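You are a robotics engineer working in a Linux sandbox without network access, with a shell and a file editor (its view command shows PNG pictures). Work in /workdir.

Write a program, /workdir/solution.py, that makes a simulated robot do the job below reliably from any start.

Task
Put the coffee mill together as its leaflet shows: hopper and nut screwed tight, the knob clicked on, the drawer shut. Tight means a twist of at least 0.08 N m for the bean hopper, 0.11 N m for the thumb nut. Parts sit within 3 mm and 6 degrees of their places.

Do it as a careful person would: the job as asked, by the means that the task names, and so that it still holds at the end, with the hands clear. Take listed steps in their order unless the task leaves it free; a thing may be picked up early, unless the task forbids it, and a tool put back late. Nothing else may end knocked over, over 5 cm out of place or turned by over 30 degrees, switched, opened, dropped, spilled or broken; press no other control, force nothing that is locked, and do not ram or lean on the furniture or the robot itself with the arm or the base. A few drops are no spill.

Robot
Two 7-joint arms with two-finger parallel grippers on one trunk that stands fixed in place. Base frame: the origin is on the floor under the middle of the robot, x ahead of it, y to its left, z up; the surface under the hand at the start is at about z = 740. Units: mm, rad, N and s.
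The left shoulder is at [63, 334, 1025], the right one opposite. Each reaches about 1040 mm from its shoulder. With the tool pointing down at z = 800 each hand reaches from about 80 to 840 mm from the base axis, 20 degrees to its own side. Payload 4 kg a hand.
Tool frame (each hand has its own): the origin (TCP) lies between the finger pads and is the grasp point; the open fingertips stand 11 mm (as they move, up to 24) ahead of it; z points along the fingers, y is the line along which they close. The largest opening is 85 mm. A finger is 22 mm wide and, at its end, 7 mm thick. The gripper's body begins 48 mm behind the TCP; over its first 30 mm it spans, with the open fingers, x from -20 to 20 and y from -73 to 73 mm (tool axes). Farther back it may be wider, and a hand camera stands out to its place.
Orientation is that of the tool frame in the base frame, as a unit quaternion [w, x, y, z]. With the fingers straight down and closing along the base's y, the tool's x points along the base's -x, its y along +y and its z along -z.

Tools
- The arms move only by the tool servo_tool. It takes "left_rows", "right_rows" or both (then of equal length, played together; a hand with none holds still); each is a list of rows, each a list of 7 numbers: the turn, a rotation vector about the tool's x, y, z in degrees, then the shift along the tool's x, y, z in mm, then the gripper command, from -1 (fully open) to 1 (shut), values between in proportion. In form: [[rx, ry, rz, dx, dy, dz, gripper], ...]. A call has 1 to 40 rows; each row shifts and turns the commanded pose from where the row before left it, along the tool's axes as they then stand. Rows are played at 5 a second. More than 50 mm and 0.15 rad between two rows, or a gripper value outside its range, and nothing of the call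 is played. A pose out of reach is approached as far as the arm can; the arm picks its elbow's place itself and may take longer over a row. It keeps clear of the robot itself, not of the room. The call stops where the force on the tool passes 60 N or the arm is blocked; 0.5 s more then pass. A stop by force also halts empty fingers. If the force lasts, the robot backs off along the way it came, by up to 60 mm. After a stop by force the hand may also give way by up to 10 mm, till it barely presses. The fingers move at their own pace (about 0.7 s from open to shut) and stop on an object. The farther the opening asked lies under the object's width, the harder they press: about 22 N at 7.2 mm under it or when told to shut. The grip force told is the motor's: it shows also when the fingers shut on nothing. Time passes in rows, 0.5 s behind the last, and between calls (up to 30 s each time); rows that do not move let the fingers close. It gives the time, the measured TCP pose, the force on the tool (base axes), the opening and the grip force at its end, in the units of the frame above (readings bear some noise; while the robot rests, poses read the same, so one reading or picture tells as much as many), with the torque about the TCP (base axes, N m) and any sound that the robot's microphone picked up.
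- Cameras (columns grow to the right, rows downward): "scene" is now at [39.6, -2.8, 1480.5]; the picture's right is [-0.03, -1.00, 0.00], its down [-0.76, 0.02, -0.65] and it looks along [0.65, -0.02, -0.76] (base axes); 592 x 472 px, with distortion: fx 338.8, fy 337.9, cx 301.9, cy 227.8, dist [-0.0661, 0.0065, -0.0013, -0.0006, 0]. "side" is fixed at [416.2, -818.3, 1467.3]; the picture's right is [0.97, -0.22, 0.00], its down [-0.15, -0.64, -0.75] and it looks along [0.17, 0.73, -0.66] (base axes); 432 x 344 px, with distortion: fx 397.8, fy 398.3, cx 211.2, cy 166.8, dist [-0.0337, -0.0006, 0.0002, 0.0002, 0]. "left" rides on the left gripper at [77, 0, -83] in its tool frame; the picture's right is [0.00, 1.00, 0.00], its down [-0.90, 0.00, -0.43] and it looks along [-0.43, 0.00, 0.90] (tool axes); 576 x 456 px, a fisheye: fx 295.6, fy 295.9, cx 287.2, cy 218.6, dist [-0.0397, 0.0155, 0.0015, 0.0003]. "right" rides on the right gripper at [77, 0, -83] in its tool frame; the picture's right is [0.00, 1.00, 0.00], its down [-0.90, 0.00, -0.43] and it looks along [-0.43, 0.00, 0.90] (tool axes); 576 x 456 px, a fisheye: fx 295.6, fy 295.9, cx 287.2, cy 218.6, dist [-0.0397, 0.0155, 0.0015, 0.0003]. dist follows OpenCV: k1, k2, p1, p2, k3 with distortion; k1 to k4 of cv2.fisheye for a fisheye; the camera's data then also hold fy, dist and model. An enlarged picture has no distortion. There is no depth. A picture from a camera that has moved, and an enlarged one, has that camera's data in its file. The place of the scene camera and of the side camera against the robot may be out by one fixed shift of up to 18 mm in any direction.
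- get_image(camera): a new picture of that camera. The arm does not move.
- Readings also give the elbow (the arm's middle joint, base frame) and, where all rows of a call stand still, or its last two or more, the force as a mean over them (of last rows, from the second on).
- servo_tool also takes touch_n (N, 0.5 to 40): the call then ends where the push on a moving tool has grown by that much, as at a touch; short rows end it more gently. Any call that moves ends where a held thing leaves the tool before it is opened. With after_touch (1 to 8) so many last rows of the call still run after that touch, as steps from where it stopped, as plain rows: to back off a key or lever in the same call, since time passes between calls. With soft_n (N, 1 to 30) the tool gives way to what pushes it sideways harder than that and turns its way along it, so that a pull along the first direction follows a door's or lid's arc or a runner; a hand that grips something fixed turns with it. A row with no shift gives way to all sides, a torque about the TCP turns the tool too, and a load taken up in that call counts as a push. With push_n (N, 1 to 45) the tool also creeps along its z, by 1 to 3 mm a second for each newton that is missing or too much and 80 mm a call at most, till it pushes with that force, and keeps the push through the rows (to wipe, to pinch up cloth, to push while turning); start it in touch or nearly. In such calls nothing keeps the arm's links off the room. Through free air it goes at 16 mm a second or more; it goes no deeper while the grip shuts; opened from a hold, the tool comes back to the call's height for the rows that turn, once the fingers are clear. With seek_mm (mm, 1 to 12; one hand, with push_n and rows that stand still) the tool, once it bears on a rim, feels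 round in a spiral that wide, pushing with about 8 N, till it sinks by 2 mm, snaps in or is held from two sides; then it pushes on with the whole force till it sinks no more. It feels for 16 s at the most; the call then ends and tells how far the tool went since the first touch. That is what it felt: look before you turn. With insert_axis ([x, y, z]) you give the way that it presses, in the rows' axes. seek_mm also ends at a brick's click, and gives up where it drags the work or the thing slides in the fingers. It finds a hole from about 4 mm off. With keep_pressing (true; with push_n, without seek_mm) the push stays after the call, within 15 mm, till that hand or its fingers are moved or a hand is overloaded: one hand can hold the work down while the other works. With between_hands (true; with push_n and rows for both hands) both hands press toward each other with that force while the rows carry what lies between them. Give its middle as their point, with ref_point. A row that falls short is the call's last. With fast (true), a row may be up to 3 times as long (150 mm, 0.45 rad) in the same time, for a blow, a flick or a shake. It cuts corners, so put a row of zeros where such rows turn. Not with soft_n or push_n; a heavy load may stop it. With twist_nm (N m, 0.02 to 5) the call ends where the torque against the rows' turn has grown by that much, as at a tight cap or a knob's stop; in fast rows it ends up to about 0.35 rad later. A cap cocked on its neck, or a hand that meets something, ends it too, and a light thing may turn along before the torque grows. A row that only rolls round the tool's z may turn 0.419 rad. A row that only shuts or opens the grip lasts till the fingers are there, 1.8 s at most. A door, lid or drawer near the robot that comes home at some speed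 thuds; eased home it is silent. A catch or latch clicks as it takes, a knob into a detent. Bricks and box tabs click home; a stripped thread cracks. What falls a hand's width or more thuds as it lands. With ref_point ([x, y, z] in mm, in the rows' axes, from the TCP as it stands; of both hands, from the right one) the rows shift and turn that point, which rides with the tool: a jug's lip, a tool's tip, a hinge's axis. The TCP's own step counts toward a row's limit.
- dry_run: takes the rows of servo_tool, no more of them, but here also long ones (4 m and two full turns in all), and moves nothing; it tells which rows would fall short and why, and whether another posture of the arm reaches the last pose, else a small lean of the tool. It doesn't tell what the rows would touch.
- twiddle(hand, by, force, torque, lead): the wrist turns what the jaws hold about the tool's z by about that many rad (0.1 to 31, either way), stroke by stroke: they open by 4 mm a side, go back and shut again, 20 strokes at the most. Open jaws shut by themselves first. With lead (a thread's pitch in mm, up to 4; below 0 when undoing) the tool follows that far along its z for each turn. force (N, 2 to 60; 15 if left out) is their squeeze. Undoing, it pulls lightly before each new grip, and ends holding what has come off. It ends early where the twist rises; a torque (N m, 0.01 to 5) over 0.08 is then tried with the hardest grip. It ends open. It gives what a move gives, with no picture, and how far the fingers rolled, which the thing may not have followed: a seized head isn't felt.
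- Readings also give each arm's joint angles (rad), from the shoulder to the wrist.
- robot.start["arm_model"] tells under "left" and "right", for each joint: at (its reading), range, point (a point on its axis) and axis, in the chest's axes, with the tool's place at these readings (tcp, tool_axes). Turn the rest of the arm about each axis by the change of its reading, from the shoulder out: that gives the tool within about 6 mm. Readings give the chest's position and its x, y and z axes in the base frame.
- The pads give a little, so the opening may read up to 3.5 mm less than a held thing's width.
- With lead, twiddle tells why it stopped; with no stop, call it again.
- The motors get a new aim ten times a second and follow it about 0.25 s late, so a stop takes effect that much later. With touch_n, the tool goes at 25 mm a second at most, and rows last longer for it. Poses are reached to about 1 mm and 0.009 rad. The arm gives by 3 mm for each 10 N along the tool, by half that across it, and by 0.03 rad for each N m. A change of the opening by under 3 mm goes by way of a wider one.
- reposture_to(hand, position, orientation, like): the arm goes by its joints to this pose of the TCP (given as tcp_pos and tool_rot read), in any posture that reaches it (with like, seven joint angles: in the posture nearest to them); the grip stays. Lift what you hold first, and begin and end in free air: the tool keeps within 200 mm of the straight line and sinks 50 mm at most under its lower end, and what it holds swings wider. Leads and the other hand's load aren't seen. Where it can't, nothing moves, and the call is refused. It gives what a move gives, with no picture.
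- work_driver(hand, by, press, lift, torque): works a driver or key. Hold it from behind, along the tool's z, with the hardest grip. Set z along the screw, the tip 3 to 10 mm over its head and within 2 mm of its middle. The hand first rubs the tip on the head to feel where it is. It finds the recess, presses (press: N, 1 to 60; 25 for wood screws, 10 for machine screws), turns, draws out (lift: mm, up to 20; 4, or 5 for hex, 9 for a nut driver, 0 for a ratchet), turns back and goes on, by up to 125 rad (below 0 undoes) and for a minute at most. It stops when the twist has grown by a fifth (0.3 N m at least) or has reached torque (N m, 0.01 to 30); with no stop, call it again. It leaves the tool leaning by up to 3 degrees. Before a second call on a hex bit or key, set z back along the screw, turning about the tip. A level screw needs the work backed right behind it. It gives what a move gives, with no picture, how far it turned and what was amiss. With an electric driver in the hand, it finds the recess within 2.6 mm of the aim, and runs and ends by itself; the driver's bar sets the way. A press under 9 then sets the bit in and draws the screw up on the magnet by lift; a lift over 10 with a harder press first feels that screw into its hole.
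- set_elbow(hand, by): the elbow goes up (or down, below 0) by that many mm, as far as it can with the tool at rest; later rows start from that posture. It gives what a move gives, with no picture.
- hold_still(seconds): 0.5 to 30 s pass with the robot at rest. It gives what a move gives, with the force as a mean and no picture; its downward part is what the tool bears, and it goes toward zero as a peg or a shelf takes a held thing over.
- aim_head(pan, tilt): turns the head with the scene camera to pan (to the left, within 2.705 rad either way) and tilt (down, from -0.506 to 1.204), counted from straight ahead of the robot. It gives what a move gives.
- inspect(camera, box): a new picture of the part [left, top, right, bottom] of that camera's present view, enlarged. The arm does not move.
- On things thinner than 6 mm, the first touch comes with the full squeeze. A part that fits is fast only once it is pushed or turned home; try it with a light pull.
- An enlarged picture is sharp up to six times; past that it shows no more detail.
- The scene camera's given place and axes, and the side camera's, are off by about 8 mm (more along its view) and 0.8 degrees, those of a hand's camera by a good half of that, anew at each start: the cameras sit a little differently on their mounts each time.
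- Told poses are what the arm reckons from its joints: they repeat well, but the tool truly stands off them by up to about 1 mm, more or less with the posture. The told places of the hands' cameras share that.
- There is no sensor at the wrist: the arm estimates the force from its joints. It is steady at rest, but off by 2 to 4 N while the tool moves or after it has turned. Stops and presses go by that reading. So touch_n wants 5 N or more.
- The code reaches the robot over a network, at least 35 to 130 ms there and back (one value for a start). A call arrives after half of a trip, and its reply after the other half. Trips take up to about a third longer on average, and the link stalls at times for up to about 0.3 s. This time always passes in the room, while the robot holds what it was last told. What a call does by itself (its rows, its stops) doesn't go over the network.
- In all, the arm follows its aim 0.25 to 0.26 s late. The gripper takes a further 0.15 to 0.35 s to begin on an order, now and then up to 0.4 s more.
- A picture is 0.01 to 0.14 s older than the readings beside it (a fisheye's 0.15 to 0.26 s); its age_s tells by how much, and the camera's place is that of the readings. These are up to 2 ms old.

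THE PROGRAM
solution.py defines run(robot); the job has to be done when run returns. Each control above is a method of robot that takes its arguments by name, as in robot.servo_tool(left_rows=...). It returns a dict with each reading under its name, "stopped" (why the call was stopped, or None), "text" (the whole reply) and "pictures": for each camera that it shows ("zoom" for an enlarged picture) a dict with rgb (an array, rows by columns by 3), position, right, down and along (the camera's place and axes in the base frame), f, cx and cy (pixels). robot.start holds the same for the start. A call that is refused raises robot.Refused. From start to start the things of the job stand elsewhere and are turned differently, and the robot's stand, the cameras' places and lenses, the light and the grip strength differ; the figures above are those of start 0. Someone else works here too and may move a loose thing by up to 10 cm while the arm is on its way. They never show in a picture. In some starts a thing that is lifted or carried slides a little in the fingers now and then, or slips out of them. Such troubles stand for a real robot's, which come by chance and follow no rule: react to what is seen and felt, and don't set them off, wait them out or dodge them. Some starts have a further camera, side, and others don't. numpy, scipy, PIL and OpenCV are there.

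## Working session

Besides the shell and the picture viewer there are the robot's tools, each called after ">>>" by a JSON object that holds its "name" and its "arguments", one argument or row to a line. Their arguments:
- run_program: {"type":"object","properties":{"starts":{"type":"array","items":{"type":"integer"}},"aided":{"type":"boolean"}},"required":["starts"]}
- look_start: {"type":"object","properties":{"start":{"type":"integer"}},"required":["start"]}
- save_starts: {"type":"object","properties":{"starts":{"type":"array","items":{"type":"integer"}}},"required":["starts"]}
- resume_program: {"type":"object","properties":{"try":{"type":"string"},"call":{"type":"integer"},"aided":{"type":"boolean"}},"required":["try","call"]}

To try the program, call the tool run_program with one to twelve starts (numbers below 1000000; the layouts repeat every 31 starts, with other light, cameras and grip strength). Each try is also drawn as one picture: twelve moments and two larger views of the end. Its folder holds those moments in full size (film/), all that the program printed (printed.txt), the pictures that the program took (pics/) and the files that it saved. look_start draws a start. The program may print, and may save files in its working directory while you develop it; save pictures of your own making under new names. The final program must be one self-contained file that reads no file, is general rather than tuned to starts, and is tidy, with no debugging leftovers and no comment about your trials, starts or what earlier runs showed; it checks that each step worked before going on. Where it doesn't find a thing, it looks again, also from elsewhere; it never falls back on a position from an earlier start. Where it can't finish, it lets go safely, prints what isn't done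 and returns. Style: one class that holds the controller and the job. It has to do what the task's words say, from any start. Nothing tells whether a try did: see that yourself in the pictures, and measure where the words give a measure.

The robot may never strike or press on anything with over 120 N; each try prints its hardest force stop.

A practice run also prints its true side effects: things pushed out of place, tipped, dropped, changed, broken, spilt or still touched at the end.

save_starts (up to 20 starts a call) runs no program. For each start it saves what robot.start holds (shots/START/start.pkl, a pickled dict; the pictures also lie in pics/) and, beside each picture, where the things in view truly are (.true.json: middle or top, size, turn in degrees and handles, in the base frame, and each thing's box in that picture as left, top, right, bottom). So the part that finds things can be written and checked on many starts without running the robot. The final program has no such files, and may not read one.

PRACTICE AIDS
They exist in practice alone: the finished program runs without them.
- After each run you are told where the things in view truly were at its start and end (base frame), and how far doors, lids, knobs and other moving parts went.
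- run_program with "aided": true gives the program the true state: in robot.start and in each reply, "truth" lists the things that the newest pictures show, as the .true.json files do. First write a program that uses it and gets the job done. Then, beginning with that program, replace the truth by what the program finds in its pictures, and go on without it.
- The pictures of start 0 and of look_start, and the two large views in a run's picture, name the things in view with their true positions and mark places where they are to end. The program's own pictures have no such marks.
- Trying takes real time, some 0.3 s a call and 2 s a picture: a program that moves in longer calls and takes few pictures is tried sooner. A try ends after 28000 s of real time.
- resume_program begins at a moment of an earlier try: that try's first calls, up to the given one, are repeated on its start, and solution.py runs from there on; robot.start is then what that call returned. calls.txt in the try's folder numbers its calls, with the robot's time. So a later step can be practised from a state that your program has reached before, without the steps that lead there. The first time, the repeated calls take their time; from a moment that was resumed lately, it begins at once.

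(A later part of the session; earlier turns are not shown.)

```bash
cd /workdir; cat src/h_job.py
```

```text
    # ------------------------------------------------------------ the steps of the leaflet

    def place_case(self):
        """Stands the case where both hands reach it, with its opening toward the robot."""
        goal = self.set_down(self.fetch('case', self.mill_places), self.mill_places())
        views = []
        for hand in sorted(HANDS, key=lambda hand: self.is_at(hand, self.home(hand), 30, 20)):
            self.asked[hand] = WIDEST
            seen = self.watch(hand, self.middle('case'), RADIUS['case'] + 10, 3, skip=['case'], elevations=(35, 50, 65))
            self.places['case'] = facing(self.fit_mill(seen)[0], seen, self.screens('case'))[0]
            views += self.true_up(hand, seen)
        T, sureness = facing(self.places['case'], views, self.screens('case'))
        say('case stands', round(sureness, 2), T[:3, 3], round(heading(T[:3, 0]), 1), self.true('case'))
        self.places['case'] = levelled(T)
        if sureness < 1 or angle_between(T[:3, 0], goal[:3, 0]) > 30:
            raise RuntimeError('the case does not stand as it should')
        self.joined.append('case')

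    def drawer_out(self, distance):
        return self.places['case'] @ SEAT['drawer'] @ shift(0, -distance, 2.5)

    def insert_drawer(self):
        hand = self.fetch('drawer', lambda: [(self.drawer_out(38), 0)])
        self.measure_mill(hand)
        self.bring_over(hand, [(self.drawer_out(112), 0)], 4)
        self.carry_to(hand, self.drawer_out(102), rest=2)
        for _ in range(2):
            self.carry_to(hand, self.drawer_out(30), step=4, rest=1, touch_n=6)
            short = np.linalg.norm((self.held_pose(hand) - self.drawer_out(30))[:3, 3])
            say('  drawer in', short, self.force(hand))
            if short < 5:
                self.carry_to(hand, shift(z=-2.2) @ self.drawer_out(30), step=1, rest=1)
                self.release(hand)
                return self.joined.append('drawer')
        self.carry_to(hand, self.drawer_out(112), step=8)
        raise RuntimeError('the drawer did not go into the case')

    def shut_drawer(self):
        """Pushes the drawer by its knob until the pictures show it shut."""
        hand = self.nearer_hand(self.middle('drawer'))
        for _ in range(4):
            self.measure_mill(hand)
            case = self.places['case']
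            views = self.watch(hand, apply(case, (0, -75, 40)), 70, 2, skip=self.joined, elevations=(35, 50))
            ways = np.outer(np.arange(-3, 60, 1.5), -case[:3, 1])
            self.places['drawer'] = matches(MODEL['drawer'], [case @ SEAT['drawer']], views, ways, 1.2, 4, self.screens('drawer'))[0]
            self.places['drawer'], share = self.refine('drawer', views, (0, 0, 0), (1.5, 1.5, 1, 1, 1, 2))
            out = (SEAT['drawer'] - inv(case) @ self.places['drawer'])[1, 3]
            say('  drawer out', round(out, 1), round(share, 2), self.true('drawer'))
            if share < LEAST_SURENESS * SURE['drawer']:
                self.drop_from_mill('drawer')
            if out < 1.5:
                return
            pushes = [case @ shift(0, -89.5, 34.3) @ turn(Z, yaw) @ DOWN @ shift(z=-fingertip(0)) for yaw in (-90, 90)]
            push = max(pushes, key=lambda T: self.room(hand, T))
            self.asked[hand] = 0.0
            self.reach(hand, pose(-(out + 14) * case[:3, 1]) @ push, rest=2)
            for _ in range(2):
                self.move(hand, push, step=3, rest=1, touch_n=9)
            self.move(hand, pose(-15 * case[:3, 1]) @ self.tcp(hand))
            self.places['drawer'] = case @ SEAT['drawer']
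            self.asked[hand] = 0.0
            self.move(hand, shift(z=70) @ self.tcp(hand))
            self.asked[hand] = WIDEST
        raise RuntimeError('the drawer does not shut')

    def drop_from_mill(self, name):
        self.joined.remove(name)
        self.forget(name)
        raise RuntimeError(f'the {name} is not on the mill')

    def seats(self, name):
        """The poses in which a part can go onto its mate. The spindle's square goes in on the case's diagonals."""
        mate, point = MATE[name]
        x, y, _ = apply(self.places[mate], point)
        height = self.places['case'][2, 3] + SEAT[name][2, 3] + PROUD.get(name, 0)
        square = name in ('setter', 'crank', 'spindle')
        yaw = heading(self.places['case'][:3, 0]) + 45 if name == 'spindle' else heading(self.places[mate][:3, 0])
        poses = [shift(x, y, height) @ turn(Z, yaw + angle) for angle in (SQUARE_ON if square else ANY_WAY)]
        return [(T, max(0, 20 - self.best_fork(T)[0]) / 3 if name == 'crank' else 0) for T in poses]

    def measure_mate(self, hand, name):
        self.measure_mill(hand)
        mate = MATE[name][0]
        if mate != 'case' and not self.measure(hand, mate):
            raise RuntimeError(f'the {mate} was not seen on the mill')

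    def put_on(self, name):
        """Lowers a part onto its mate from above and checks that it lies there."""
        if name == 'knob':
            self.turn_crank(45, 90, 15)
        hand = self.fetch(name, lambda: self.seats(name))
        for _ in range(3):
            self.measure_mate(hand, name)
            top = max(apply(self.places[other], SKIN[other])[:, 2].max() for other in self.joined)
            seats = self.seats(name)
            clear = top + 5 - seats[0][0][2, 3]
            seat = self.bring_over(hand, seats, clear + 12)
            self.carry_to(hand, shift(z=clear) @ seat, step=10, rest=2)
            if self.feel_in(hand, seat):
                break
            self.move(hand, shift(z=clear + 12 - (self.held_pose(hand) - seat)[2, 3]) @ self.tcp(hand), step=8)
        else:
            raise RuntimeError(f'the {name} does not go on')
        self.release(hand)
        self.places[name] = seat
        self.asked[hand] = WIDEST
        if not self.measure(hand, name, 40):
            self.forget(name)
            raise RuntimeError(f'the {name} did not stay on the mill')
        if np.linalg.norm(self.middle(name) - apply(seat, MIDDLE[name])) > 4.5 or tilt(self.places[name]) > 6:
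            raise RuntimeError(f'the {name} does not lie in its place')
        self.joined.append(name)

    def height_over_seat(self, hand, name):
        self.asked[hand] = WIDEST
        self.measure_mill(hand)
        if not self.measure(hand, name, 8):
            self.drop_from_mill(name)
        return (inv(self.places['case']) @ self.places[name] - SEAT[name])[2, 3]

    def screw(self, name):
        """Turns the hopper or the nut down till the twist shows it tight, and checks that it is fully home."""
        pitch, grip_height, twist = THREAD[name]
        width = HOLDS[name][0][1]
        hand = self.hold_crank() if name == 'nut' else self.nearer_hand(self.middle(name))
        self.measure_mill(hand)
        if not self.measure(hand, name, 8):
            self.drop_from_mill(name)
        axis = apply(self.places[name], grip_height * Z) + fingertip(width) * Z
        over = min((tool_pose(axis, yaw) for yaw in ANY_WAY), key=lambda T: abs(posture(hand, T)[1]))
        if name == 'nut':
            self.steady_crank(OTHER[hand])
        self.asked[hand] = width + 12
        self.reach(hand, shift(z=55) @ over, rest=1)
        self.move(hand, over, step=6, rest=1, touch_n=8)
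        tight, turned = 0, 0.0
        for _ in range(6):
            reply = self.call('twiddle', hand=hand, by=min(26.0, 50 / pitch) if not tight else 1.0, force=15, torque=twist, lead=pitch)
            turned += reply['fingers rolled']
            say('  twiddle', name, reply['fingers rolled'], reply['stopped'], self.tcp(hand)[:3, 3] - axis, self.true(name), self.true('case'))
            tight = tight + 1 if 'torque asked' in (reply['stopped'] or '') else 0
            self.asked[hand] = self.opening(hand)
            if tight > 1 or turned > 2 * np.pi * (PROUD[name] / pitch + 3):
                break
            self.move(hand, pose([*axis[:2], self.tcp(hand)[2, 3]], over[:3, :3]), rest=1)
        self.draw_back(hand)
        self.places[name] = shift(z=-min(PROUD[name], turned * pitch / 2 / np.pi)) @ self.places[name]
        if self.steadying:
            self.move(hand, shift(z=40) @ self.tcp(hand))
            self.travel(hand, self.home(hand))
            self.draw_back(self.steadying)
            self.steadying = None
        if self.height_over_seat(hand, name) > 2.5 or tight < 2:
            raise RuntimeError(f'the {name} is not screwed home')

    def best_fork(self, crank):
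        """The merit, hand and tool pose with which to set the fingers round the crank's pin, from the side."""
        pin, options = pose(apply(crank, PIN), levelled(crank)[:3, :3]), []
        for aside, lean in itertools.product(range(-45, 46, 15), (60, 70, 80)):
            T = pin @ turn(Z, aside) @ turn(Y, lean) @ DOWN @ turn(Z, 180) @ shift(z=8 - fingertip(14))
            gap = hull_distance(apply(T, hand_points(14)), self.places['case'], NUT_HAND)
            for hand in HANDS:
                room = self.room(hand, np.array([T, T @ shift(z=-45)])).min()
                options.append((min(room, 2 * gap - 20, 30) - abs(aside) / 5, hand, T))
        return max(options, key=lambda option: option[0])

    def hold_crank(self):
        """Sees to it that one hand can steady the crank; gives the other, which is to turn the nut."""
        if self.best_fork(self.places['crank'])[0] < 8:
            angle = max(ANY_WAY, key=lambda a: self.best_fork(self.places['case'] @ turn(Z, a) @ SEAT['crank'])[0])
            self.turn_crank(angle, 360, 8)
        helper = self.best_fork(self.places['crank'])[1]
        self.asked[helper] = WIDEST
        self.measure_mill(helper)
        self.find_crank(helper)
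        merit, helper, self.fork = self.best_fork(self.places['crank'])
        say('  fork', helper, merit)
        return OTHER[helper]

    def steady_crank(self, hand):
        """Sets the fingers loosely round the crank's pin, so that the spindle cannot turn with the nut."""
        self.asked[hand] = 16.0
        self.reach(hand, self.fork @ shift(z=-40), rest=1)
        self.steadying = hand
        self.move(hand, self.fork, step=8, rest=1, touch_n=8)
        if not self.is_at(hand, self.fork, 4):
            raise RuntimeError('the fingers did not get round the crank pin')

    def turn_crank(self, angle, period, tolerance):
        """Leads the crank round by its pin or knob till it stands at this angle to the case, or one a period on."""
        width, height = (32.0, 32.0) if 'knob' in self.joined else (8.2, 13.0)
        hand = self.nearer_hand(apply(self.places['crank'], PIN))
        for _ in range(5):
            self.asked[hand] = WIDEST
            self.measure_mill(hand)
            self.find_crank(hand)
            crank = levelled(self.places['crank'])
            rest = wrap(heading(self.places['case'][:3, 0]) + angle - heading(crank[:3, 0]), period)
            say('  crank off by', round(rest, 1), self.true('crank'))
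            if abs(rest) < tolerance:
                return
            sweep = np.clip(rest + 1.2 * np.sign(rest), -140, 140)
            arcs = [[crank @ turn(Z, a) @ shift(PIN[0], 0, height + fingertip(width)) @ turn(Z, flip) @ DOWN
                     for a in np.linspace(0, sweep, int(abs(sweep) / 5) + 2)] for flip in ACROSS]
            arc = max(arcs, key=lambda poses: self.room(hand, np.array(poses)).min())
            self.asked[hand] = width + 10
            self.reach(hand, shift(z=35) @ arc[0], rest=1)
            self.move(hand, arc[0], step=6, rest=1, touch_n=8)
            self.set_opening(hand, width + 3)
            self.play(hand, arc[1:], rest=2)
            self.swing_crank(crank @ turn(Z, sweep))
            self.draw_back(hand)
        raise RuntimeError('the crank does not turn to its place')

    def swing_crank(self, T):
        """Notes that the crank, with the knob on it, now points the way that T does."""
        about = pose(self.places['crank'][:3, 3])
        change = about @ turn(Z, heading(T[:3, 0]) - heading(self.places['crank'][:3, 0])) @ inv(about)
        self.places.update({name: change @ self.places[name] for name in ('crank', 'knob') if name in self.joined})

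    def find_crank(self, hand):
        """Measures which way the crank points."""
        views = self.watch(hand, self.places['crank'][:3, 3], 100, 2, skip=self.joined, elevations=(65, 80))
        screens = [(MODEL[name], self.places[name]) for name in ('nut',) if name in self.joined]
        whole = MODEL['crank'] + (placed(MODEL['knob'], inv(SEAT['crank']) @ SEAT['knob']) if 'knob' in self.joined else [])
        turns = [self.places['crank'] @ turn(Z, angle) for angle in range(0, 360, 2)]
        self.swing_crank(matches(whole, turns, views, IN_PLACE, 1.5, 4, screens)[0])
        T, share = self.refine('crank', views, (0, 0, 0), (1, 1, 1, 2, 2, 3))
        say('  crank', round(share, 2), (inv(self.places['case']) @ T)[:3, 3], round(heading(T[:3, 0]), 1), round(tilt(T), 1), self.true('crank'))
        if share < 0.6 * SURE['crank']:
            raise RuntimeError('the crank was not seen on the mill')
        self.swing_crank(T)

    def click_knob(self):
        """Presses the knob down with shut fingers till it clicks and stands at its height."""
        hand = self.nearer_hand(self.middle('knob'))
        for push in (12, 18, 25):
            self.measure_mill(hand)
            if not self.measure(hand, 'knob', 8):
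                self.drop_from_mill('knob')
            top = apply(self.places['knob'], 40 * Z) + fingertip(0) * Z
            over = min((tool_pose(top, yaw) for yaw in ANY_WAY), key=lambda T: abs(posture(hand, T)[1]))
            self.asked[hand] = 0.0
            self.reach(hand, shift(z=15) @ over, rest=2)
            self.move(hand, shift(z=3) @ over, step=5, rest=1)
            reply = self.move(hand, shift(z=-18) @ over, step=1, rest=1, touch_n=push)
            say('  press', push, (self.tcp(hand) - over)[:3, 3], self.force(hand), [k for k in reply if 'left' not in k and 'right' not in k], self.true('knob'))
            self.move(hand, shift(z=25) @ over, step=10)
            if self.height_over_seat(hand, 'knob') < 1.5 and 'click' in reply['text']:
                return
        raise RuntimeError('the knob does not click on')

    # ------------------------------------------------------------ the whole job

    def get_ready(self):
        for hand in HANDS:
            self.unwind(hand)
        for hand in HANDS:
            self.calibrate(hand)
        views = self.survey()
        self.find_boards(views)
        self.find_parts(views)

    def add(self, name):
        """One step of the leaflet, from wherever an earlier attempt at it has left off."""
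        if name not in self.joined:
            dict(case=self.place_case, drawer=self.insert_drawer).get(name, lambda: self.put_on(name))()
        if name in THREAD:
            self.screw(name)
        dict(drawer=self.shut_drawer, knob=self.click_knob).get(name, lambda: None)()

    def steps(self):
        return [('find the parts', self.get_ready),
                *((f'fit the {name}', functools.partial(self.add, name)) for name in SEAT),
                ('set the crank as the leaflet shows it', functools.partial(self.turn_crank, 0, 360, 3.5)),
                ('check that the drawer is shut', self.shut_drawer)]

    def persist(self, label, step):
        """Runs a step till it works, a few times at the most."""
        for _ in range(ATTEMPTS):
            try:
                step()
                return True
            except (RuntimeError, ValueError, self.robot.Refused) as trouble:
                print(f'{label}: {trouble}')
                say('!!', label, trouble, round(self.now['clock']))
                self.free_hands()
        return False

    def run(self):
        steps = self.steps()
        with contextlib.suppress(TimeoutError):
            for label, step in list(steps):
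                if not self.persist(label, step):
                    break
                steps.pop(0)
                self.snap(label)
        self.calls = 0
        self.free_hands()
        print('Not done: ' + '; '.join(label for label, _ in steps) if steps else 'The coffee mill is put together.')


def run(robot):
    CoffeeMillJob(robot).run()
```

```bash
cd /workdir; cat src/g_hold.py
```

```text
    # ------------------------------------------------------------ choosing grips and places

    def arm_cost(self, hand, T, width):
        """How poorly these grasps suit the arm: over CRAMPED at its limits, infinite past them or into the table."""
        room = np.minimum(self.room(hand, T), self.room(hand, T @ shift(z=-45)))
        lowest = (T[..., 2, :3] @ hand_points(min(width + 12, WIDEST)).T).min(-1) + T[..., 2, 3]
        cost = np.maximum(0, 40 - room) / 8 + abs(posture(hand, T)[1]) / 100 + CRAMPED * (room < 0)
        return np.where((room < -8) | (T[..., 2, 2] > 0.5) | (lowest < TABLE - 3), np.inf, cost)

    def hand_cost(self, hand, name, T, width):
        """How poor the room is for the hand at this grasp: over CRAMPED where it grazes, infinite where it cannot be."""
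        opened = min(width + 12, WIDEST)
        points = np.vstack([hand_points(opened), pad_points(opened)[::5], pad_points(width)[::5]])
        gap = self.clearance(hand, [T, T @ shift(z=-20), T @ shift(z=-45)], points, skip=[name])
        return np.inf if gap < -3 else 3 * max(0, 2 - gap) + max(0, 8 - gap) / 4 + CRAMPED * (gap < 0.3)

    def best_goal(self, hand, name, grip, width, goals, limit=np.inf):
        """Of these poses of a part, each with a penalty, the best for a hand that holds it so, and its cost."""
        best, (poses, penalties) = None, map(np.array, zip(*goals))
        costs = penalties + self.arm_cost(hand, poses @ grip, width)
        for i in np.argsort(costs)[:8]:
            cost = costs[i] + self.hand_cost(hand, name, poses[i] @ grip, width) if costs[i] < limit else np.inf
            best, limit = (poses[i], cost) if cost < limit else (best, limit)
        return best, limit

    def choose_grip(self, hands, name, goals, handy):
        """The cost of the best way to take a part to one of these goals, and its hand, grip and width."""
        options = []
        for (poses, poorness, width), hand in itertools.product(grips(name, handy), hands if goals else ()):
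            starts = self.places[name] @ poses
            costs = poorness + 4 * hands.index(hand) + angle_between(starts[:, :3, 2], -Z) / 15 + self.arm_cost(hand, starts, width)
            level = abs(starts[:, 2, 1]) < (0.3 if name in ALIKE else 0.6)
            options += [(costs[i], hand, poses[i], width) for i in np.flatnonzero(level & np.isfinite(costs))]
        lowest, best = np.inf, None
        least = min((penalty for _, penalty in goals), default=0)
        for cost, hand, grip, width in sorted(options, key=lambda option: option[0]):
            cost += self.hand_cost(hand, name, self.places[name] @ grip, width) if cost + least < lowest else 0
            if cost + least < lowest:
                goal, more = self.best_goal(hand, name, grip, width, goals, lowest - cost)
                lowest, best = (lowest, best) if goal is None else (cost + more, (hand, grip, width))
        return lowest, best

    def gaps(self, points, skip):
        """The least distances of these points from the loose things and from the fixtures."""
        loose = [(T, HULL[name]) for name, T in self.places.items() if name not in skip]
        return [min([hull_distance(points, *thing) for thing in things], default=np.inf) for things in (loose, self.fixtures)]

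    def mill_places(self):
        """Poses of the case near the robot with room all round it and for the drawer before it, with penalties."""
        foot = np.vstack([grid(11, 66, 66, 0) + z * Z for z in (5, 45)])
        way = grid(12, 48, 60, 0) + [0, -125, 20]
        options = []
        for (x, y), swivel in itertools.product(grid(20, 60, 180), (0, -25, 25, -50, 50)):
            T = shift(420 + x, y, TABLE) @ turn(Z, swivel - 90)
            loose, fixed = self.gaps(apply(T, foot), ['case'])
            if min(loose, fixed) > 10:
                ahead = min(self.gaps(apply(T, way), ['case', 'drawer']))
                options.append((T, abs(x) / 12 + abs(y) / 25 + abs(swivel) / 8 + max(0, 60 - loose) / 3 + max(0, 25 - ahead)))
        return sorted(options, key=lambda option: option[1])[:12]

    def free_spots(self, name):
        """Clear, level spots within easy reach, some way apart, each with a penalty."""
        options = []
        for x, y in grid(30, 150, 420) + (510, 0):
            offsets = [np.abs(apply(inv(T), (x, y, TABLE)))[:2] - BOARD[1][:2] for T, _ in self.fixtures[:2]]
            beyond = min(offset.max() for offset in offsets)
            point = np.array([x, y, TABLE + BOARD[1][2] * (beyond < 0)])
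            gap = min(self.gaps(point + np.outer((20, 50), Z), [name])[0],
                      *(hull_distance(point[None] + 5 * Z, T, hull[1:] or hull) for T, hull in self.fixtures)) - RADIUS[name]
            if abs(beyond) > RADIUS[name] + 6 and gap > 15 and -400 < y < self.side_room['left']:
                options.append((point, max(0, 70 - gap) / 5 + np.hypot(x - 450, abs(y) - 200) / 80))
        chosen = []
        for point, penalty in sorted(options, key=lambda option: option[1]):
            if len(chosen) < 10 and all(np.linalg.norm(point - other) > 100 for other, _ in chosen):
                chosen.append((point, penalty))
        return chosen

    def rests(self, name, now, lying):
        """Poses in which to lay a part down for a new grip: upright, or on its side where it can be stood up next."""
        leans = [turn(axis, a) for axis in ((X,) if name == 'crank' else (X, Y)) for a in (-90, 90)] if lying else [np.eye(4)]
        goals = []
        for (spot, penalty), yaw, lean in itertools.product(self.free_spots(name), range(0, 360, 30), leans):
            T = shift(z=spot[2] - TABLE) @ resting(name, turn(Z, heading(now[:3, 0]) + yaw) @ lean, spot)
            if name == 'drawer':
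                penalty += abs(wrap(heading(T[:3, 0]) - heading(self.places['case'][:3, 0]))) / 10
            if lying:
                toward = heading(-T[:3, 2])
                righting = tool_pose(apply(T, MIDDLE[name]) + 20 * Z, toward + 180, 60, toward)
                penalty += 3 * min(self.arm_cost(hand, righting, 30) for hand in HANDS)
                penalty += self.hand_cost(self.nearer_hand(spot), name, righting, 30) if penalty < CRAMPED else 0
            goals.append((T, penalty + np.linalg.norm((T - now)[:2, 3]) / 150))
        return [goal for goal in goals if goal[1] < CRAMPED]

    # ------------------------------------------------------------ picking up and putting down

    def held_pose(self, hand):
        return self.tcp(hand) @ self.held[hand][1]

    def check_grip(self, hand):
        """Measures how the held part sits in the fingers, where it may have slid or swung."""
        name, grip = self.held[hand]
        self.play(hand, [], rest=2)
        view = self.look(hand, apply(self.tcp(hand) @ grip, SKIN[name]), 1.4)
        view = dict(view, eye=self.mount[hand], screens=[(fingers(self.opening(hand)), np.eye(4))])
        pinch = shift(z=fingertip(self.opening(hand)) - 6)
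        model, spacing = placed(MODEL[name], inv(pinch) @ grip), np.clip(RADIUS[name] / 20, 1.0, 3)
        reaches, shifts = (1.5, 1, 0.7, 0.5, 0.35, 0.25), grid(1, 12, 0, 12)
        T, share = fit([(model, view)], pinch, (1.0, 0.5, 1.0, 1.5, 3, 2), reaches, spacing)
        for start in matches(model, [pinch @ turn(Y, a) for a in range(-48, 49, 4)], [view], shifts, 0.7, 2 * spacing)[:3]:
            slid, its_share = fit([(model, view)], start, (3, 0.5, 3, 1.5, 5, 2), reaches, spacing)
            T, share = (slid, its_share) if its_share > (1.05 if name == 'spindle' else 1.12) * share else (T, share)
        say('  grip', name, round(share, 2), (T - pinch)[:3, 3], rotvec(T), 'opening', self.opening(hand))
        if share < LEAST_GRIP_SHARE:
            raise RuntimeError(f'the {name} does not sit in the fingers as it should')
        self.held[hand] = name, T @ inv(pinch) @ grip

    def pick(self, hand, name, grip, width, views):
        """Takes hold of a part and lifts it, after a last look from just above it."""
        self.asked[hand] = min(width + 24, WIDEST)
        self.reach(hand, self.places[name] @ grip @ shift(z=-45), rest=2)
        view = self.look_at(hand, self.middle(name), RADIUS[name] + 6)
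        share = self.refine(name, [view], (0, 0, 0), (0.7,) * 6)[1]
        say('  last look', round(share, 2), 'tool', round(angle_between((self.places[name] @ grip)[:3, 2], -Z)), 'lean', round(angle_between(grip[:3, 2], -Z)), width)
        if share < 0.6 * SURE[name]:
            self.forget(name)
            raise RuntimeError(f'the {name} is no longer where it was')
        self.places[name] = T = self.refine(name, views + [view] * 2, (0, 0, 0), (1, 1, 1, 1, 1, 2))[0]
        goal = T @ grip
        self.asked[hand] = min(width + 12, WIDEST)
        self.move(hand, goal @ shift(z=-30), rest=2)
        for _ in range(2):
            if not self.is_at(hand, goal, 2.0):
                self.move(hand, goal, step=6, rest=1, touch_n=7)
        if not self.is_at(hand, goal, 3.0):
            raise RuntimeError(f'the fingers met something beside the {name}')
        self.set_opening(hand, 0)
        self.play(hand, [], rest=2)
        say('  shut', self.opening(hand), width, self.now[hand + '_gripper_force'], (inv(goal) @ self.tcp(hand))[:3, 3], self.force(hand))
        if abs(self.opening(hand) - width) > 3.6:
            raise RuntimeError(f'the fingers missed the {name}')
        off_centre = apply(inv(self.tcp(hand)) @ goal, fingertip(width) * Z)[1]
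        self.held[hand], self.pinched[hand] = (name, shift(y=-off_centre) @ inv(self.tcp(hand)) @ T), self.opening(hand)
        del self.places[name]
        self.lift_clear(hand)
        self.check_grip(hand)

    def lift_clear(self, hand):
        """Raises the held part straight up till it is free of what it stood in."""
        name, grip = self.held[hand]
        near = self.obstacles([other for other in self.places if other not in self.joined])
        rises = [rise for rise in range(30, 140, 10)
                 if all(hull_distance(apply(shift(z=rise) @ self.held_pose(hand), SKIN[name]), *thing) > 5 for thing in near)]
        self.move(hand, shift(z=min(rises, default=30)) @ self.tcp(hand), step=10)

    def carry_to(self, hand, T, **options):
        """Moves the held part straight to a pose."""
        return self.move(hand, T @ inv(self.held[hand][1]), **options)

    def bring_over(self, hand, goals, height):
        """Carries the held part to a height over the best of these poses, and gives that pose."""
        for _ in range(3):
            name, grip = self.held[hand]
            goal = self.best_goal(hand, name, inv(grip), self.pinched[hand], goals)[0]
            if goal is None:
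                raise RuntimeError(f'the {name} cannot be put in place as it is held')
            self.reach(hand, shift(z=height) @ goal @ inv(grip))
            self.check_grip(hand)
            change = inv(grip) @ self.held[hand][1]
            if np.linalg.norm(change[:3, 3]) < 3 and np.linalg.norm(rotvec(change)) < 4:
                break
        return goal

    def lower(self, hand, goal, beyond, step=2.5, tries=2):
        """Lowers the held part onto a pose till it touches; gives how far above that it stops."""
        for _ in range(tries):
            self.carry_to(hand, shift(z=-beyond) @ goal, step=step, rest=1, touch_n=6)
            left = (self.held_pose(hand) - goal)[2, 3]
            say('  lowered', (self.held_pose(hand) - goal)[:3, 3], self.force(hand))
            if left < 2.5:
                break
        return left

    def feel_in(self, hand, seat):
        """Lowers the held part onto its seat; where it stops short, lifts it a little and tries close by."""
        name, grip = self.held[hand]
        axes = turn(Z, heading(self.tcp(hand)[:3, 1]) - 90)
        left = self.lower(hand, seat, 3, tries=1)
        for x, y, angle in PROBES if name == 'spindle' else PROBES[:5]:
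            if left < 3.5:
                break
            aim = pose(apply(axes, (x, y, 0))) @ seat @ turn(Z, angle)
            self.play(hand, [shift(z=3) @ self.tcp(hand), shift(z=left + 3) @ aim @ inv(grip)], rest=1)
            left = self.lower(hand, aim, 3, step=1.5, tries=1)
        return left < 3.5

    def release(self, hand):
        name = self.held[hand][0]
        self.places[name], self.held[hand] = self.held_pose(hand), None
        self.draw_back(hand)

    def draw_back(self, hand):
        self.set_opening(hand, self.opening(hand) + 12)
        self.move(hand, self.tcp(hand) @ shift(z=-45), step=15)

    def set_down(self, hand, goals):
        goal = self.bring_over(hand, goals, 25)
        self.carry_to(hand, shift(z=5) @ goal, step=10, rest=1)
        self.lower(hand, goal, 2)
        self.release(hand)
        return goal

    def plan(self, hands, name, goals):
        """The hand, grip and width with which to take a part, and where to lay it down first if it must be."""
        options = [(*self.choose_grip(hands, name, goals, True), [])]
        for lying in (False, True) if tilt(self.places[name]) > 50 else (False,):
            if options[-1][0] >= CRAMPED:
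                rests = self.rests(name, self.places[name], lying)
                cost, plan = self.choose_grip(hands, name, rests, False)
                options.append((cost + 100 * len(options), plan, rests))
        _, plan, rests = min(options, key=lambda option: option[0])
        if plan is None:
            raise RuntimeError(f'no grip was found for the {name}')
        return plan, rests

    def fetch(self, name, goals):
        """Takes up a part so that it can go to one of the goals, laying it down for a new grip where it must."""
        for _ in range(5):
            hand, views = self.locate(name)
            plan, rests = self.plan([hand, OTHER[hand]], name, goals())
            say('plan', name, plan[0], 'staged' if rests else 'direct', round(self.now['clock']))
            if plan[0] != hand:
                hand, views = plan[0], self.watch(plan[0], self.middle(name), RADIUS[name] + 14, 2, skip=[name])
                self.places[name] = self.refine(name, views)[0]
            self.pick(hand, name, *plan[1:], views)
            if not rests:
                return hand
            self.set_down(hand, rests)
        raise RuntimeError(f'the {name} could not be taken up the right way')

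    def free_hands(self):
        """Lays down whatever a hand still holds and takes both hands out of the way."""
        self.steadying = None
        for hand in sorted(HANDS, key=lambda hand: -self.tcp(hand)[2, 3]) * 2:
            with contextlib.suppress(RuntimeError, self.robot.Refused):
                if self.held[hand]:
                    self.lift_clear(hand)
                    self.lay_aside(hand)
                if not self.is_at(hand, self.home(hand), 30, 20):
                    self.asked[hand] = self.opening(hand)
                    if self.clearance(hand, [self.tcp(hand)], self.body(hand)) < 15:
                        self.draw_back(hand)
                    self.travel(hand, self.home(hand))
                self.asked[hand] = WIDEST

    def lay_aside(self, hand):
        """Puts the held part on a free spot, upright if it can, else as it hangs."""
        (name, grip), now = self.held[hand], self.held_pose(hand)
        spots = self.free_spots(name) or [(np.array([*now[:2, 3], TABLE]), 0)]
        as_it_hangs = [(shift(z=spot[2] - TABLE) @ resting(name, turn(Z, yaw) @ pose(rotation=now[:3, :3]), spot), 20 + penalty)
                       for spot, penalty in spots for yaw in range(0, 360, 45)]
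        goal = self.best_goal(hand, name, inv(grip), self.pinched[hand], self.rests(name, now, False) + as_it_hangs)[0]
        goal = as_it_hangs[0][0] if goal is None else goal
        self.travel(hand, shift(z=25) @ goal @ inv(grip))
        self.lower(hand, goal, 2)
        self.release(hand)
```

```bash
cd /workdir; cat src/e_ctl.py src/f_find.py
```

```text
class CoffeeMillJob:
    """The two-arm controller and the job of putting the coffee mill together."""

    def __init__(self, robot):
        self.robot = robot
        self.now = dict(robot.start)
        self.asked = {hand: WIDEST for hand in HANDS}
        self.lens = robot.start['pictures']
        self.mount = dict(TOLD_MOUNT)
        self.neutral = {hand: 0.0 for hand in HANDS}
        self.held = {hand: None for hand in HANDS}
        self.pinched = {hand: 0.0 for hand in HANDS}
        self.side_room = dict(SIDE_ROOM)
        self.steadying = self.fork = None
        self.places = {}
        self.last_seen = {}
        self.joined = []
        self.fixtures = []
        self.calls = 0
        self.chance = np.random.default_rng(0)

    # ------------------------------------------------------------ readings and plain moves

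    def call(self, tool, **arguments):
        self.calls += 1
        if self.calls > MOST_CALLS:
            raise TimeoutError('the job takes too many steps')
        reply = getattr(self.robot, tool)(**arguments)
        self.now.update(reply)
        for hand in HANDS:
            if self.held[hand] and self.opening(hand) < max(self.pinched[hand] - 9, min(self.pinched[hand] / 2, 2.5)):
                self.lose(hand)
        return reply

    def lose(self, hand):
        name, grip = self.held[hand]
        self.held[hand], self.last_seen[name] = None, apply(self.tcp(hand) @ grip, MIDDLE[name])
        raise RuntimeError(f'the {name} slipped out of the fingers')

    def tcp(self, hand):
        w, x, y, z = self.now[hand + '_tool_rot']
        return pose(self.now[hand + '_tcp_pos'], Rotation.from_quat([x, y, z, w]).as_matrix())

    def opening(self, hand):
        return self.now[hand + '_opening']

    def force(self, hand):
        return np.array(self.now[hand + '_wrist_force'], float)

    def rows(self, hand, poses, rest=0):
        grip = float(np.clip(1 - 2 * self.asked[hand] / WIDEST, -1, 1))
        steps = [inv(a) @ b for a, b in zip([self.tcp(hand), *poses], poses)] + [np.eye(4)] * rest
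        return [[*map(float, rotvec(step)), *map(float, step[:3, 3]), grip] for step in steps]

    def play(self, hand, poses, rest=0, **options):
        """Takes the tool through these poses, then stands for `rest` rows. Ends early where the arm does."""
        for first in range(0, max(len(poses), 1), 32):
            part, last = poses[first:first + 32], first + 32 >= len(poses)
            reply = self.call('servo_tool', **{hand + '_rows': self.rows(hand, part, rest * last)}, **options)
            if reply['stopped'] or last or not self.is_at(hand, part[-1], 5, 1.0):
                return reply

    def is_at(self, hand, T, mm=4.0, degrees=2.0):
        miss = inv(T) @ self.tcp(hand)
        return np.linalg.norm(miss[:3, 3]) < mm and np.linalg.norm(rotvec(miss)) < degrees

    def move(self, hand, goal, step=35.0, rest=0, **options):
        return self.play(hand, glide(hand, self.tcp(hand), goal, step), rest, **options)

    def set_opening(self, hand, width):
        self.asked[hand] = float(np.clip(width, 0, WIDEST))
        return self.play(hand, [], rest=1)

    # ------------------------------------------------------------ finding a way

    def room(self, hand, T):
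        room, _, outmost = posture(hand, T)
        return np.minimum(room, self.side_room[hand] - outmost)

    def obstacles(self, skip=()):
        parts = [(T, HULL[name]) for name, T in self.places.items() if name not in skip]
        return parts + self.fixtures

    def body(self, hand, opening=None):
        """Points on the hand and on what it holds, in the tool frame."""
        points = hand_points(self.opening(hand) if opening is None else opening)
        if self.held[hand]:
            name, grip = self.held[hand]
            points = np.vstack([points, apply(grip, SKIN[name])])
        return points

    def clearance(self, hand, poses, points, skip=(), at_once=False):
        """The least gap between these tool points, at these poses, and the table, the things and the other hand.
        That counts as having made way, unless the move is made at once."""
        points = np.vstack([apply(T, points) for T in poses])
        other = (self.tcp if at_once else self.home)(OTHER[hand])
        other = hull_distance(points, other, [slab((-50, 105), (-80, 80), (-350, -45))]) - 15
        low = points[points[:, 2] < TABLE + 330]
        gaps = [hull_distance(low, *obstacle) for obstacle in self.obstacles(skip)] if len(low) else []
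        return min(points[:, 2].min() - TABLE, other, *gaps)

    def within_reach(self, hand, T, height):
        """T raised to a height and moved toward or away from the shoulder as far as the arm needs."""
        inward = unit((SHOULDER[hand] - T[:3, 3]) * [1, 1, 0])
        options = np.array([pose(d * inward + max(0.0, height - T[2, 3]) * Z) @ T for d in sorted(range(-120, 200, 20), key=abs)])
        return options[np.minimum(self.room(hand, options), 5).argmax()]

    def route(self, hand, goal, step=40.0):
        """The lowest way to the goal that keeps clear of everything, else the clearest."""
        start, points = self.tcp(hand), self.body(hand)
        wanted = min(25.0, self.clearance(hand, [start, goal], points, at_once=True) - 1)
        needed = min(0.0, *(self.room(hand, T) for T in (start, goal))) - 5
        neutral = tool_pose((start[:3, 3] + goal[:3, 3]) / 2, 180)
        best, best_merit = None, -np.inf
        for by_way_of in ([], [neutral]):
            for height in (0, 860, 900, 940, 980, 1020, 1060, 1100):
                stops = [start, *(self.within_reach(hand, T, height) for T in (start, *by_way_of, goal)), goal]
                legs = [(a, b) for a, b in zip(stops, stops[1:]) if not np.allclose(a, b)] or [(start, goal)]
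                fine = [T for a, b in legs for T in glide(hand, a, b, 15.0)]
                merit = (min(self.clearance(hand, fine, points, at_once=True) - wanted, 0)
                         + 0.3 * min(self.room(hand, np.array(fine)).min() - needed, 0))
                if merit > best_merit:
                    best, best_merit = legs, merit
                if merit >= 0:
                    break
            if best_merit >= 0:
                break
        return [T for a, b in best for T in glide(hand, a, b, step)]

    def travel(self, hand, goal, rest=0):
        """Takes the tool to a pose by a clear way, with the other hand out of it; false if it does not get there."""
        other = OTHER[hand]
        if other != self.steadying and not np.allclose(goal, self.home(hand)) and not self.is_at(other, self.home(other), 30, 20):
            self.travel(other, self.home(other))
        for _ in range(2):
            self.play(hand, self.route(hand, goal), rest)
            way = unit(apply(self.tcp(hand), -WRIST_TO_TCP * Z) - SHOULDER[hand])
            elbow = np.array(self.now[hand + '_elbow']) - SHOULDER[hand]
            if angle_between(np.cross(way, elbow), np.cross(way, Z)) > 35:
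                self.call('set_elbow', hand=hand, by=300)
            if self.is_at(hand, goal):
                return True
        return False

    def reach(self, hand, goal, rest=0):
        if not self.travel(hand, goal, rest):
            raise RuntimeError(f'the {hand} hand did not get where it was sent')

    def home(self, hand):
        return tool_pose((330, 300 * SIDE[hand], 1040), 180)

    def unwind(self, hand):
        """Brings the wrist to the middle of its range and the elbow up."""
        self.move(hand, pose(self.home(hand)[:3, 3] + [70, -40 * SIDE[hand], 30], self.tcp(hand)[:3, :3]))
        for _ in range(2):
            roll = -SIDE[hand] * np.degrees(self.now[hand + '_joint angles'][6])
            count = int(abs(roll) / 20) + 1
            self.play(hand, [self.tcp(hand) @ turn(Z, roll * (i + 1) / count) for i in range(count)])
            self.call('set_elbow', hand=hand, by=300)
        self.move(hand, self.home(hand))

    # ------------------------------------------------------------ pictures

    def look(self, hand, points, margin=1.1):
        """An enlarged picture from the hand's camera that holds these points, with the camera's true pose."""
        q = apply(inv(self.tcp(hand) @ self.mount[hand]), points)
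        lens = self.lens[hand]
        off_axis = np.arctan2(np.hypot(q[:, 0], q[:, 1]), q[:, 2])[:, None]
        uv = unit(q[:, :2]) * off_axis * (1 + lens['dist'][0] * off_axis ** 2) * lens['f'] + [lens['cx'], lens['cy']]
        size = np.array(lens['rgb'].shape[1::-1])
        half = np.clip(np.ptp(uv, axis=0).max() * margin / 2, 48, 170)
        middle = np.clip((uv.min(0) + uv.max(0)) / 2, half + 1, size - half - 1)
        picture = self.call('inspect', camera=hand, box=[int(v) for v in (*(middle - half), *(middle + half))])
        picture = picture['pictures']['zoom']
        axes = Rotation.from_matrix(np.c_[picture['right'], picture['down'], picture['along']]).as_matrix()
        tool = pose(picture['position'], axes) @ inv(TOLD_MOUNT[hand])
        screens = [(fingers(self.opening(hand)), tool)]
        if self.held[hand]:
            screens.append((MODEL[self.held[hand][0]], tool @ self.held[hand][1]))
        return dict(rgb=picture['rgb'], f=picture['f'], centre=np.array([picture['cx'], picture['cy']]), cache={},
                    tool=tool, eye=tool @ self.mount[hand], screens=screens, neutral=self.neutral[hand])

    def look_at(self, hand, target, radius):
        across = (self.tcp(hand) @ self.mount[hand])[:3, :2].T
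        return self.look(hand, target + radius * np.vstack([across, -across]))

    def vantage(self, hand, target, distance, azimuth, elevation, above, inverted):
        """The tool pose whose camera sees the target along this way, some degrees above the picture's middle."""
        slant = (CAMERA_SLANT - above) * (1 if inverted else -1)
        rotation = tool_pose((0, 0, 0), azimuth + 180 * inverted, 90 - elevation + slant, azimuth)[:3, :3]
        return pose(target - rotation @ apply(self.mount[hand] @ turn(X, above), distance * Z), rotation)

    def vantages(self, hand, target, radius, count, skip=(), nearest=180.0, elevations=(50, 65, 80)):
        """Tool poses with a free sight of the target, from ways that differ as much as they can."""
        body, options = self.body(hand), []
        q = apply(inv(self.mount[hand]), body[body[:, 2] > -50])
        masked = np.degrees(np.arctan2(-q[:, 1], q[:, 2])).max()
        others = self.obstacles(skip)
        for elevation, azimuth, inverted in itertools.product(elevations, range(0, 360, 30), (False, True)):
            for distance in max(nearest, 2.8 * radius) + np.array([0, 50, 110, 180]):
                spread = np.degrees(radius / distance)
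                above = np.clip(masked + spread + 2, 5, max(5, 38 - spread))
                T = self.vantage(hand, target, distance, azimuth, elevation, above, inverted)
                if self.room(hand, T) > 3 and self.clearance(hand, [T], body) > 25:
                    way = unit((T @ self.mount[hand])[:3, 3] - target)
                    sight = target + np.outer(np.arange(radius, distance, 8), way)
                    free = min([hull_distance(sight, *other) for other in others], default=99)
                    effort = np.linalg.norm(rotvec(inv(self.tcp(hand)) @ T))
                    options.append((T, way, 2 * min(free - min(radius, 20), 0) - distance / 8 - effort / 25 - tilt(T @ DOWN) / 6))
                    break
        chosen = []
        for _ in range(min(count, len(options))):
            chosen.append(max(options, key=lambda o: o[2] + min([55] + [angle_between(o[1], c[1]) for c in chosen])))
        return sorted((T for T, _, _ in chosen), key=lambda T: abs(posture(hand, T)[1] - posture(hand, self.tcp(hand))[1]))

    def watch(self, hand, target, radius, count, skip=(), **limits):
        """Pictures of the room round a point from several sides."""
        views = []
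        for T in self.vantages(hand, target, radius, count, skip, **limits):
            self.travel(hand, T, rest=2)
            views.append(self.look_at(hand, target, radius))
        return views

    def overview(self, hand, spots):
        """Wide pictures from high above these spots of the table."""
        views = []
        for x, y in spots:
            target = np.array([x, y, TABLE])
            for elevation in (90, 80, 70, 60):
                T = self.vantage(hand, target, 430, heading(target - SHOULDER[hand]) / 2, elevation, 14, True)
                if self.room(hand, T) > 3:
                    self.travel(hand, T, rest=1)
                    break
            views.append(self.look_at(hand, target, 200))
        self.neutral[hand] = np.median([warmth(view)[20:440:12, ::12] for view in views])
        return [dict(view, neutral=self.neutral[hand], screens=[]) for view in views]

    def calibrate(self, hand):
        """Finds where the hand's camera truly sits from how it sees the fingers at four openings."""
        pairs = []
        for width in (WIDEST, 50, 20, 0):
            self.set_opening(hand, width)
            self.play(hand, [], rest=3)
            tip, opening = fingertip(width), width if width in (0, WIDEST) else self.opening(hand)
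            for side in (-1, 1) if width > 30 else (0,):
                corners = [(x, side * (width / 2 + 4) + y, tip + z) for x in (-11, 11) for y in (-12, 12) for z in (12, -44)]
                view = self.look(hand, apply(self.tcp(hand), corners))
                pairs.append((finger_plates(opening), dict(view, eye=self.mount[hand])))
        self.set_opening(hand, WIDEST)
        shifts = grid(1, 13, 13, 15)
        merits = sum(edge_merits(model, np.eye(4), [view], shifts, 0.6, 3) for model, view in pairs)
        T, share = fit(pairs, pose(shifts[merits.argmax()]), (3, 3, 3, 1, 1, 1), (1.5, 1.5, 1, 1, 0.7, 0.5, 0.3, 0.2, 0.15))
        if share > 0.5:
            self.mount[hand] = inv(T) @ self.mount[hand]
        say('calibrated', hand, round(share, 2))

    def true_up(self, hand, views):
        """Corrects the camera's noted aim, about the fingers, so that its pictures of the case agree with each other."""
        def seen_from(mount):
            return [dict(view, eye=view['tool'] @ mount) for view in views]

        angles = np.linspace(-0.9, 0.9, 13)
        for axis in (Y, X):
            mounts = [shift(12) @ turn(axis, angle) @ shift(-12) @ self.mount[hand] for angle in angles]
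            shares = [settle('case', self.places['case'], seen_from(mount), self.screens('case'))[1] for mount in mounts]
            weights = np.exp(-0.5 * (angles / 0.4) ** 2 + (np.array(shares) / max(shares) - 1) / 0.03)
            angle = angles @ weights / weights.sum()
            say('  true up', hand, round(angle, 2), np.array(shares) * 100)
            self.mount[hand] = shift(12) @ turn(axis, angle) @ shift(-12) @ self.mount[hand]
        return seen_from(self.mount[hand])

    # ------------------------------------------------------------ finding the parts

    def survey(self, scatter=0.0):
        """Wide pictures of the whole bench, from places that vary by `scatter` from one time to the next."""
        views = []
        for hand in HANDS:
            spots = [(x, SIDE[hand] * y) for x, ys in ((470, (400, 250, 85)), (720, (85, 250, 400))) for y in ys]
            views += self.overview(hand, spots + self.chance.uniform(-scatter, scatter, (len(spots), 2)))
        return views

    def find_boards(self, views):
        """Notes the two parts boards, the leaflet that stands behind the right one and the wall to the left."""
        boards = []
        self.cover_known(views)
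        for _, T in scan('board', views, *BENCH, False):
            if len(boards) < 2 and all(np.linalg.norm((T - other)[:3, 3]) > 240 for other in boards):
                boards.append(settle('board', T, views, (), (6, 4, 3, 2, 1.3), (10, 10, 0.3, 0.1, 0.1, 3))[0])
        if len(boards) < 2:
            raise RuntimeError('the parts boards were not found')
        right, left = sorted(boards, key=lambda T: T[1, 3])
        self.fixtures = [(right, RIGHT_BOARD), (left, LEFT_BOARD), (right, LEAFLET)]
        self.side_room['left'] = max(SIDE_ROOM['left'], right[1, 3] + BOARD_TO_WALL - LINK_WIDTH)

    def cover_known(self, views):
        for view in views:
            for finger in np.split(hand_points(WIDEST)[:60].reshape(5, 3, 2, 2, 3), 2, axis=2):
                cover(view, apply(view['tool'], finger.reshape(-1, 3) * [1.2, 1, 1]))
            for T, _ in self.fixtures[2:]:
                cover(view, apply(T, LEAFLET_FACE))
            for name, T in self.places.items():
                cover(view, apply(T, SKIN[name]))

    def find_parts(self, views):
        """Notes roughly where the parts are; each hides its place from the search for the next."""
        for group in SEARCH_ORDER:
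            self.cover_known(views)
            options = [(merit, T, name) for name in group for merit, T in scan(name, views, *BENCH, False)]
            for merit, T, name in sorted(options, key=lambda option: -option[0]):
                apart = [np.linalg.norm(apply(T, MIDDLE[name]) - self.middle(other)) > 24 for other in self.places]
                if name not in self.places and merit > LEAST_MERIT and all(apart):
                    self.places[name] = T
                    say('survey', name, round(merit, 2), self.middle(name), self.true(name))

    def middle(self, name):
        return apply(self.places[name], MIDDLE[name])

    def nearer_hand(self, point):
        return 'left' if point[1] > 0 else 'right'

    def forget(self, name):
        self.last_seen[name] = self.middle(name)
        del self.places[name]

    def leads(self, name):
        """Poses at which a part may be: its noted place, then the likeliest round where it was last, then anywhere."""
        for _ in ALIKE:
            if name in self.places:
                yield self.places[name]
        for near in (True, False) if name in self.last_seen else (False,):
            if near:
                spot, reach = np.clip(self.last_seen[name][:2], *np.transpose([(330, 800), (-480, 480)])), (190, 190)
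                round_it = np.array([(-60, -80), (-60, 80), (70, 80), (70, -80)]) + self.chance.uniform(-25, 25, (4, 2))
                views = self.overview(self.nearer_hand(spot), spot + round_it)
            else:
                (spot, reach), views = BENCH, self.survey(50)
            self.cover_known(views)
            for fallen in (False, True):
                for merit, T in scan(name, views, spot, reach, fallen)[:2]:
                    say('  lead', name, near, fallen, round(merit, 2), apply(T, MIDDLE[name]), self.true(name))
                    if merit > LEAST_MERIT:
                        yield T

    def locate(self, name):
        """Finds a loose part's exact pose; gives the hand that saw it and its pictures."""
        for T in self.leads(name):
            self.places[name] = T
            spot = self.middle(name)
            hand = self.nearer_hand(spot)
            views = self.watch(hand, spot, RADIUS[name] + 14, 3, skip=[name])
            if spot[2] > TABLE + 75:
                T, share = self.refine(name, views)
                sureness, seen = share / SURE[name], name
            else:
                T, sureness, seen = self.identify(name, views, spot)
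            say('locate', name, hand, seen, round(sureness, 2), apply(T, MIDDLE[seen]), round(heading(T[:3, 0])), round(tilt(T)), self.true(name))
            self.forget(name)
            if sureness > LEAST_SURENESS:
                if seen in self.places:
                    self.places[name] = self.places[seen]
                self.places[seen] = above_table(seen, T)
                if seen == name:
                    return hand, views
        raise RuntimeError(f'the {name} was not found')

    def identify(self, name, views, spot):
        """The pose, sureness and name of the part at a spot: this one or one that looks like it."""
        names = [other for other in ALIKE if other not in self.joined] if name in ALIKE else [name]
        options = []
        for fallen in (False, True):
            options += [(*recognise(other, views, spot, self.screens(name), fallen), other) for other in names]
            if max(sureness for _, sureness, _ in options) > 1.25:
                break
        return max(options, key=lambda option: option[1])

    # ------------------------------------------------------------ measuring parts

    def screens(self, name):
        """The models and poses of the other parts that stand near enough to hide some of this one."""
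        return [(MODEL[other], T) for other, T in self.places.items() if other != name
                and np.linalg.norm(self.middle(other) - self.middle(name)) < RADIUS[other] + RADIUS[name] + 40]

    def refine(self, name, views, reach=(6, 6, 3), slack=(3, 3, 3, 4, 4, 8)):
        """The pose of a part that fits these pictures best, near its noted place, and the share of its edges seen."""
        screens, spacing = self.screens(name), np.clip(RADIUS[name] / 10, 2, 6)
        T = matches(MODEL[name], [self.places[name]], views, grid(1.5, *reach), 1.2, spacing, screens)[0]
        T, share = settle(name, T, views, screens, (2, 1.3, 0.8, 0.5, 0.35), slack)
        return above_table(name, T), share

    def move_mill(self, T):
        change = T @ inv(self.places['case'])
        self.places.update({name: trued(change @ self.places[name]) for name in self.joined})

    def fit_mill(self, views):
        """The case's pose near its noted place that fits these pictures best, and how surely they show it."""
        screens, slack = self.screens('case'), (4, 4, 0.6, 0.1, 0.1, 3)
        turns = [self.places['case'] @ turn(Z, angle) for angle in range(-30, 31, 2)]
        T = matches(MODEL['housing'], turns, views, grid(2, 14, 14, 0), 1.5, 6, screens)[0]
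        T = settle('case', shift(z=TABLE - T[2, 3]) @ levelled(T), views, screens, (2, 1.3, 0.8, 0.5, 0.35), slack)[0]
        return levelled(T), settle('housing', T, views, screens, (0.5, 0.35), (0.3,) * 6)[1] / SURE['housing']

    def measure_mill(self, hand):
        """Measures the case anew with this hand's camera; the parts on it go along."""
        for wide in (False, False, True):
            if wide:
                self.find_mill(hand)
            T, sureness = self.fit_mill(self.watch(hand, apply(self.places['case'], 70 * Z), 85, 2, skip=self.joined))
            say('mill', hand, round(sureness, 2), T[:3, 3], round(heading(T[:3, 0]), 1), self.true('case'))
            if sureness > LEAST_SURENESS:
                return self.move_mill(T)
        raise RuntimeError('the mill was not found')

    def find_mill(self, hand):
        """Looks for the mill round where it was, as after someone has shifted it."""
        before = self.places['case']
        views = self.overview(hand, before[:2, 3] + np.array([(0, -90), (70, 0), (0, 90)]))
        for _, T in scan('case', views, before[:2, 3], (130, 130), False)[:1]:
            self.move_mill(levelled(min((T @ turn(Z, a) for a in SQUARE_ON), key=lambda P: angle_between(P[:3, 0], before[:3, 0]))))

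    def measure(self, hand, name, above=0):
        """Measures a part on the mill, which may stand this far above its noted place; false if it is not there."""
        focus, radius = (100 * Z, 30) if name == 'spindle' else (MIDDLE[name], RADIUS[name] + 8)
        elevations = (50, 65) if name in ('ring', 'crank') else (25, 35, 50)
        views = self.watch(hand, apply(self.places[name], focus + above / 4 * Z), radius + above / 3, 2, skip=self.joined + [name],
                           nearest=150, elevations=elevations)
        before, options = self.places[name], []
        for height in {0, above / 2}:
            self.places[name] = shift(z=height) @ before
            if name in SPINS:
                self.places[name] = self.refine(name, views, (3, 3, height + 3), (2, 2, 2, 0.7, 0.7, 0.1))[0]
                self.places[name] = spun(name, self.places[name], views, self.screens(name))
            options.append(self.refine(name, views, (3, 3, 0 if name in SPINS else height + 3), (2, 2, 2, 1, 1, 6)))
        self.places[name] = before
        T, share = max(options, key=lambda option: option[1])
        say('  measure', name, hand, round(share, 2), (inv(self.places['case']) @ T)[:3, 3], round(heading(T[:3, 0]), 1), round(tilt(T), 1), self.true(name))
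        if share > LEAST_SURENESS * SURE[name]:
            self.places[name] = T
        return share > LEAST_SURENESS * SURE[name]
```

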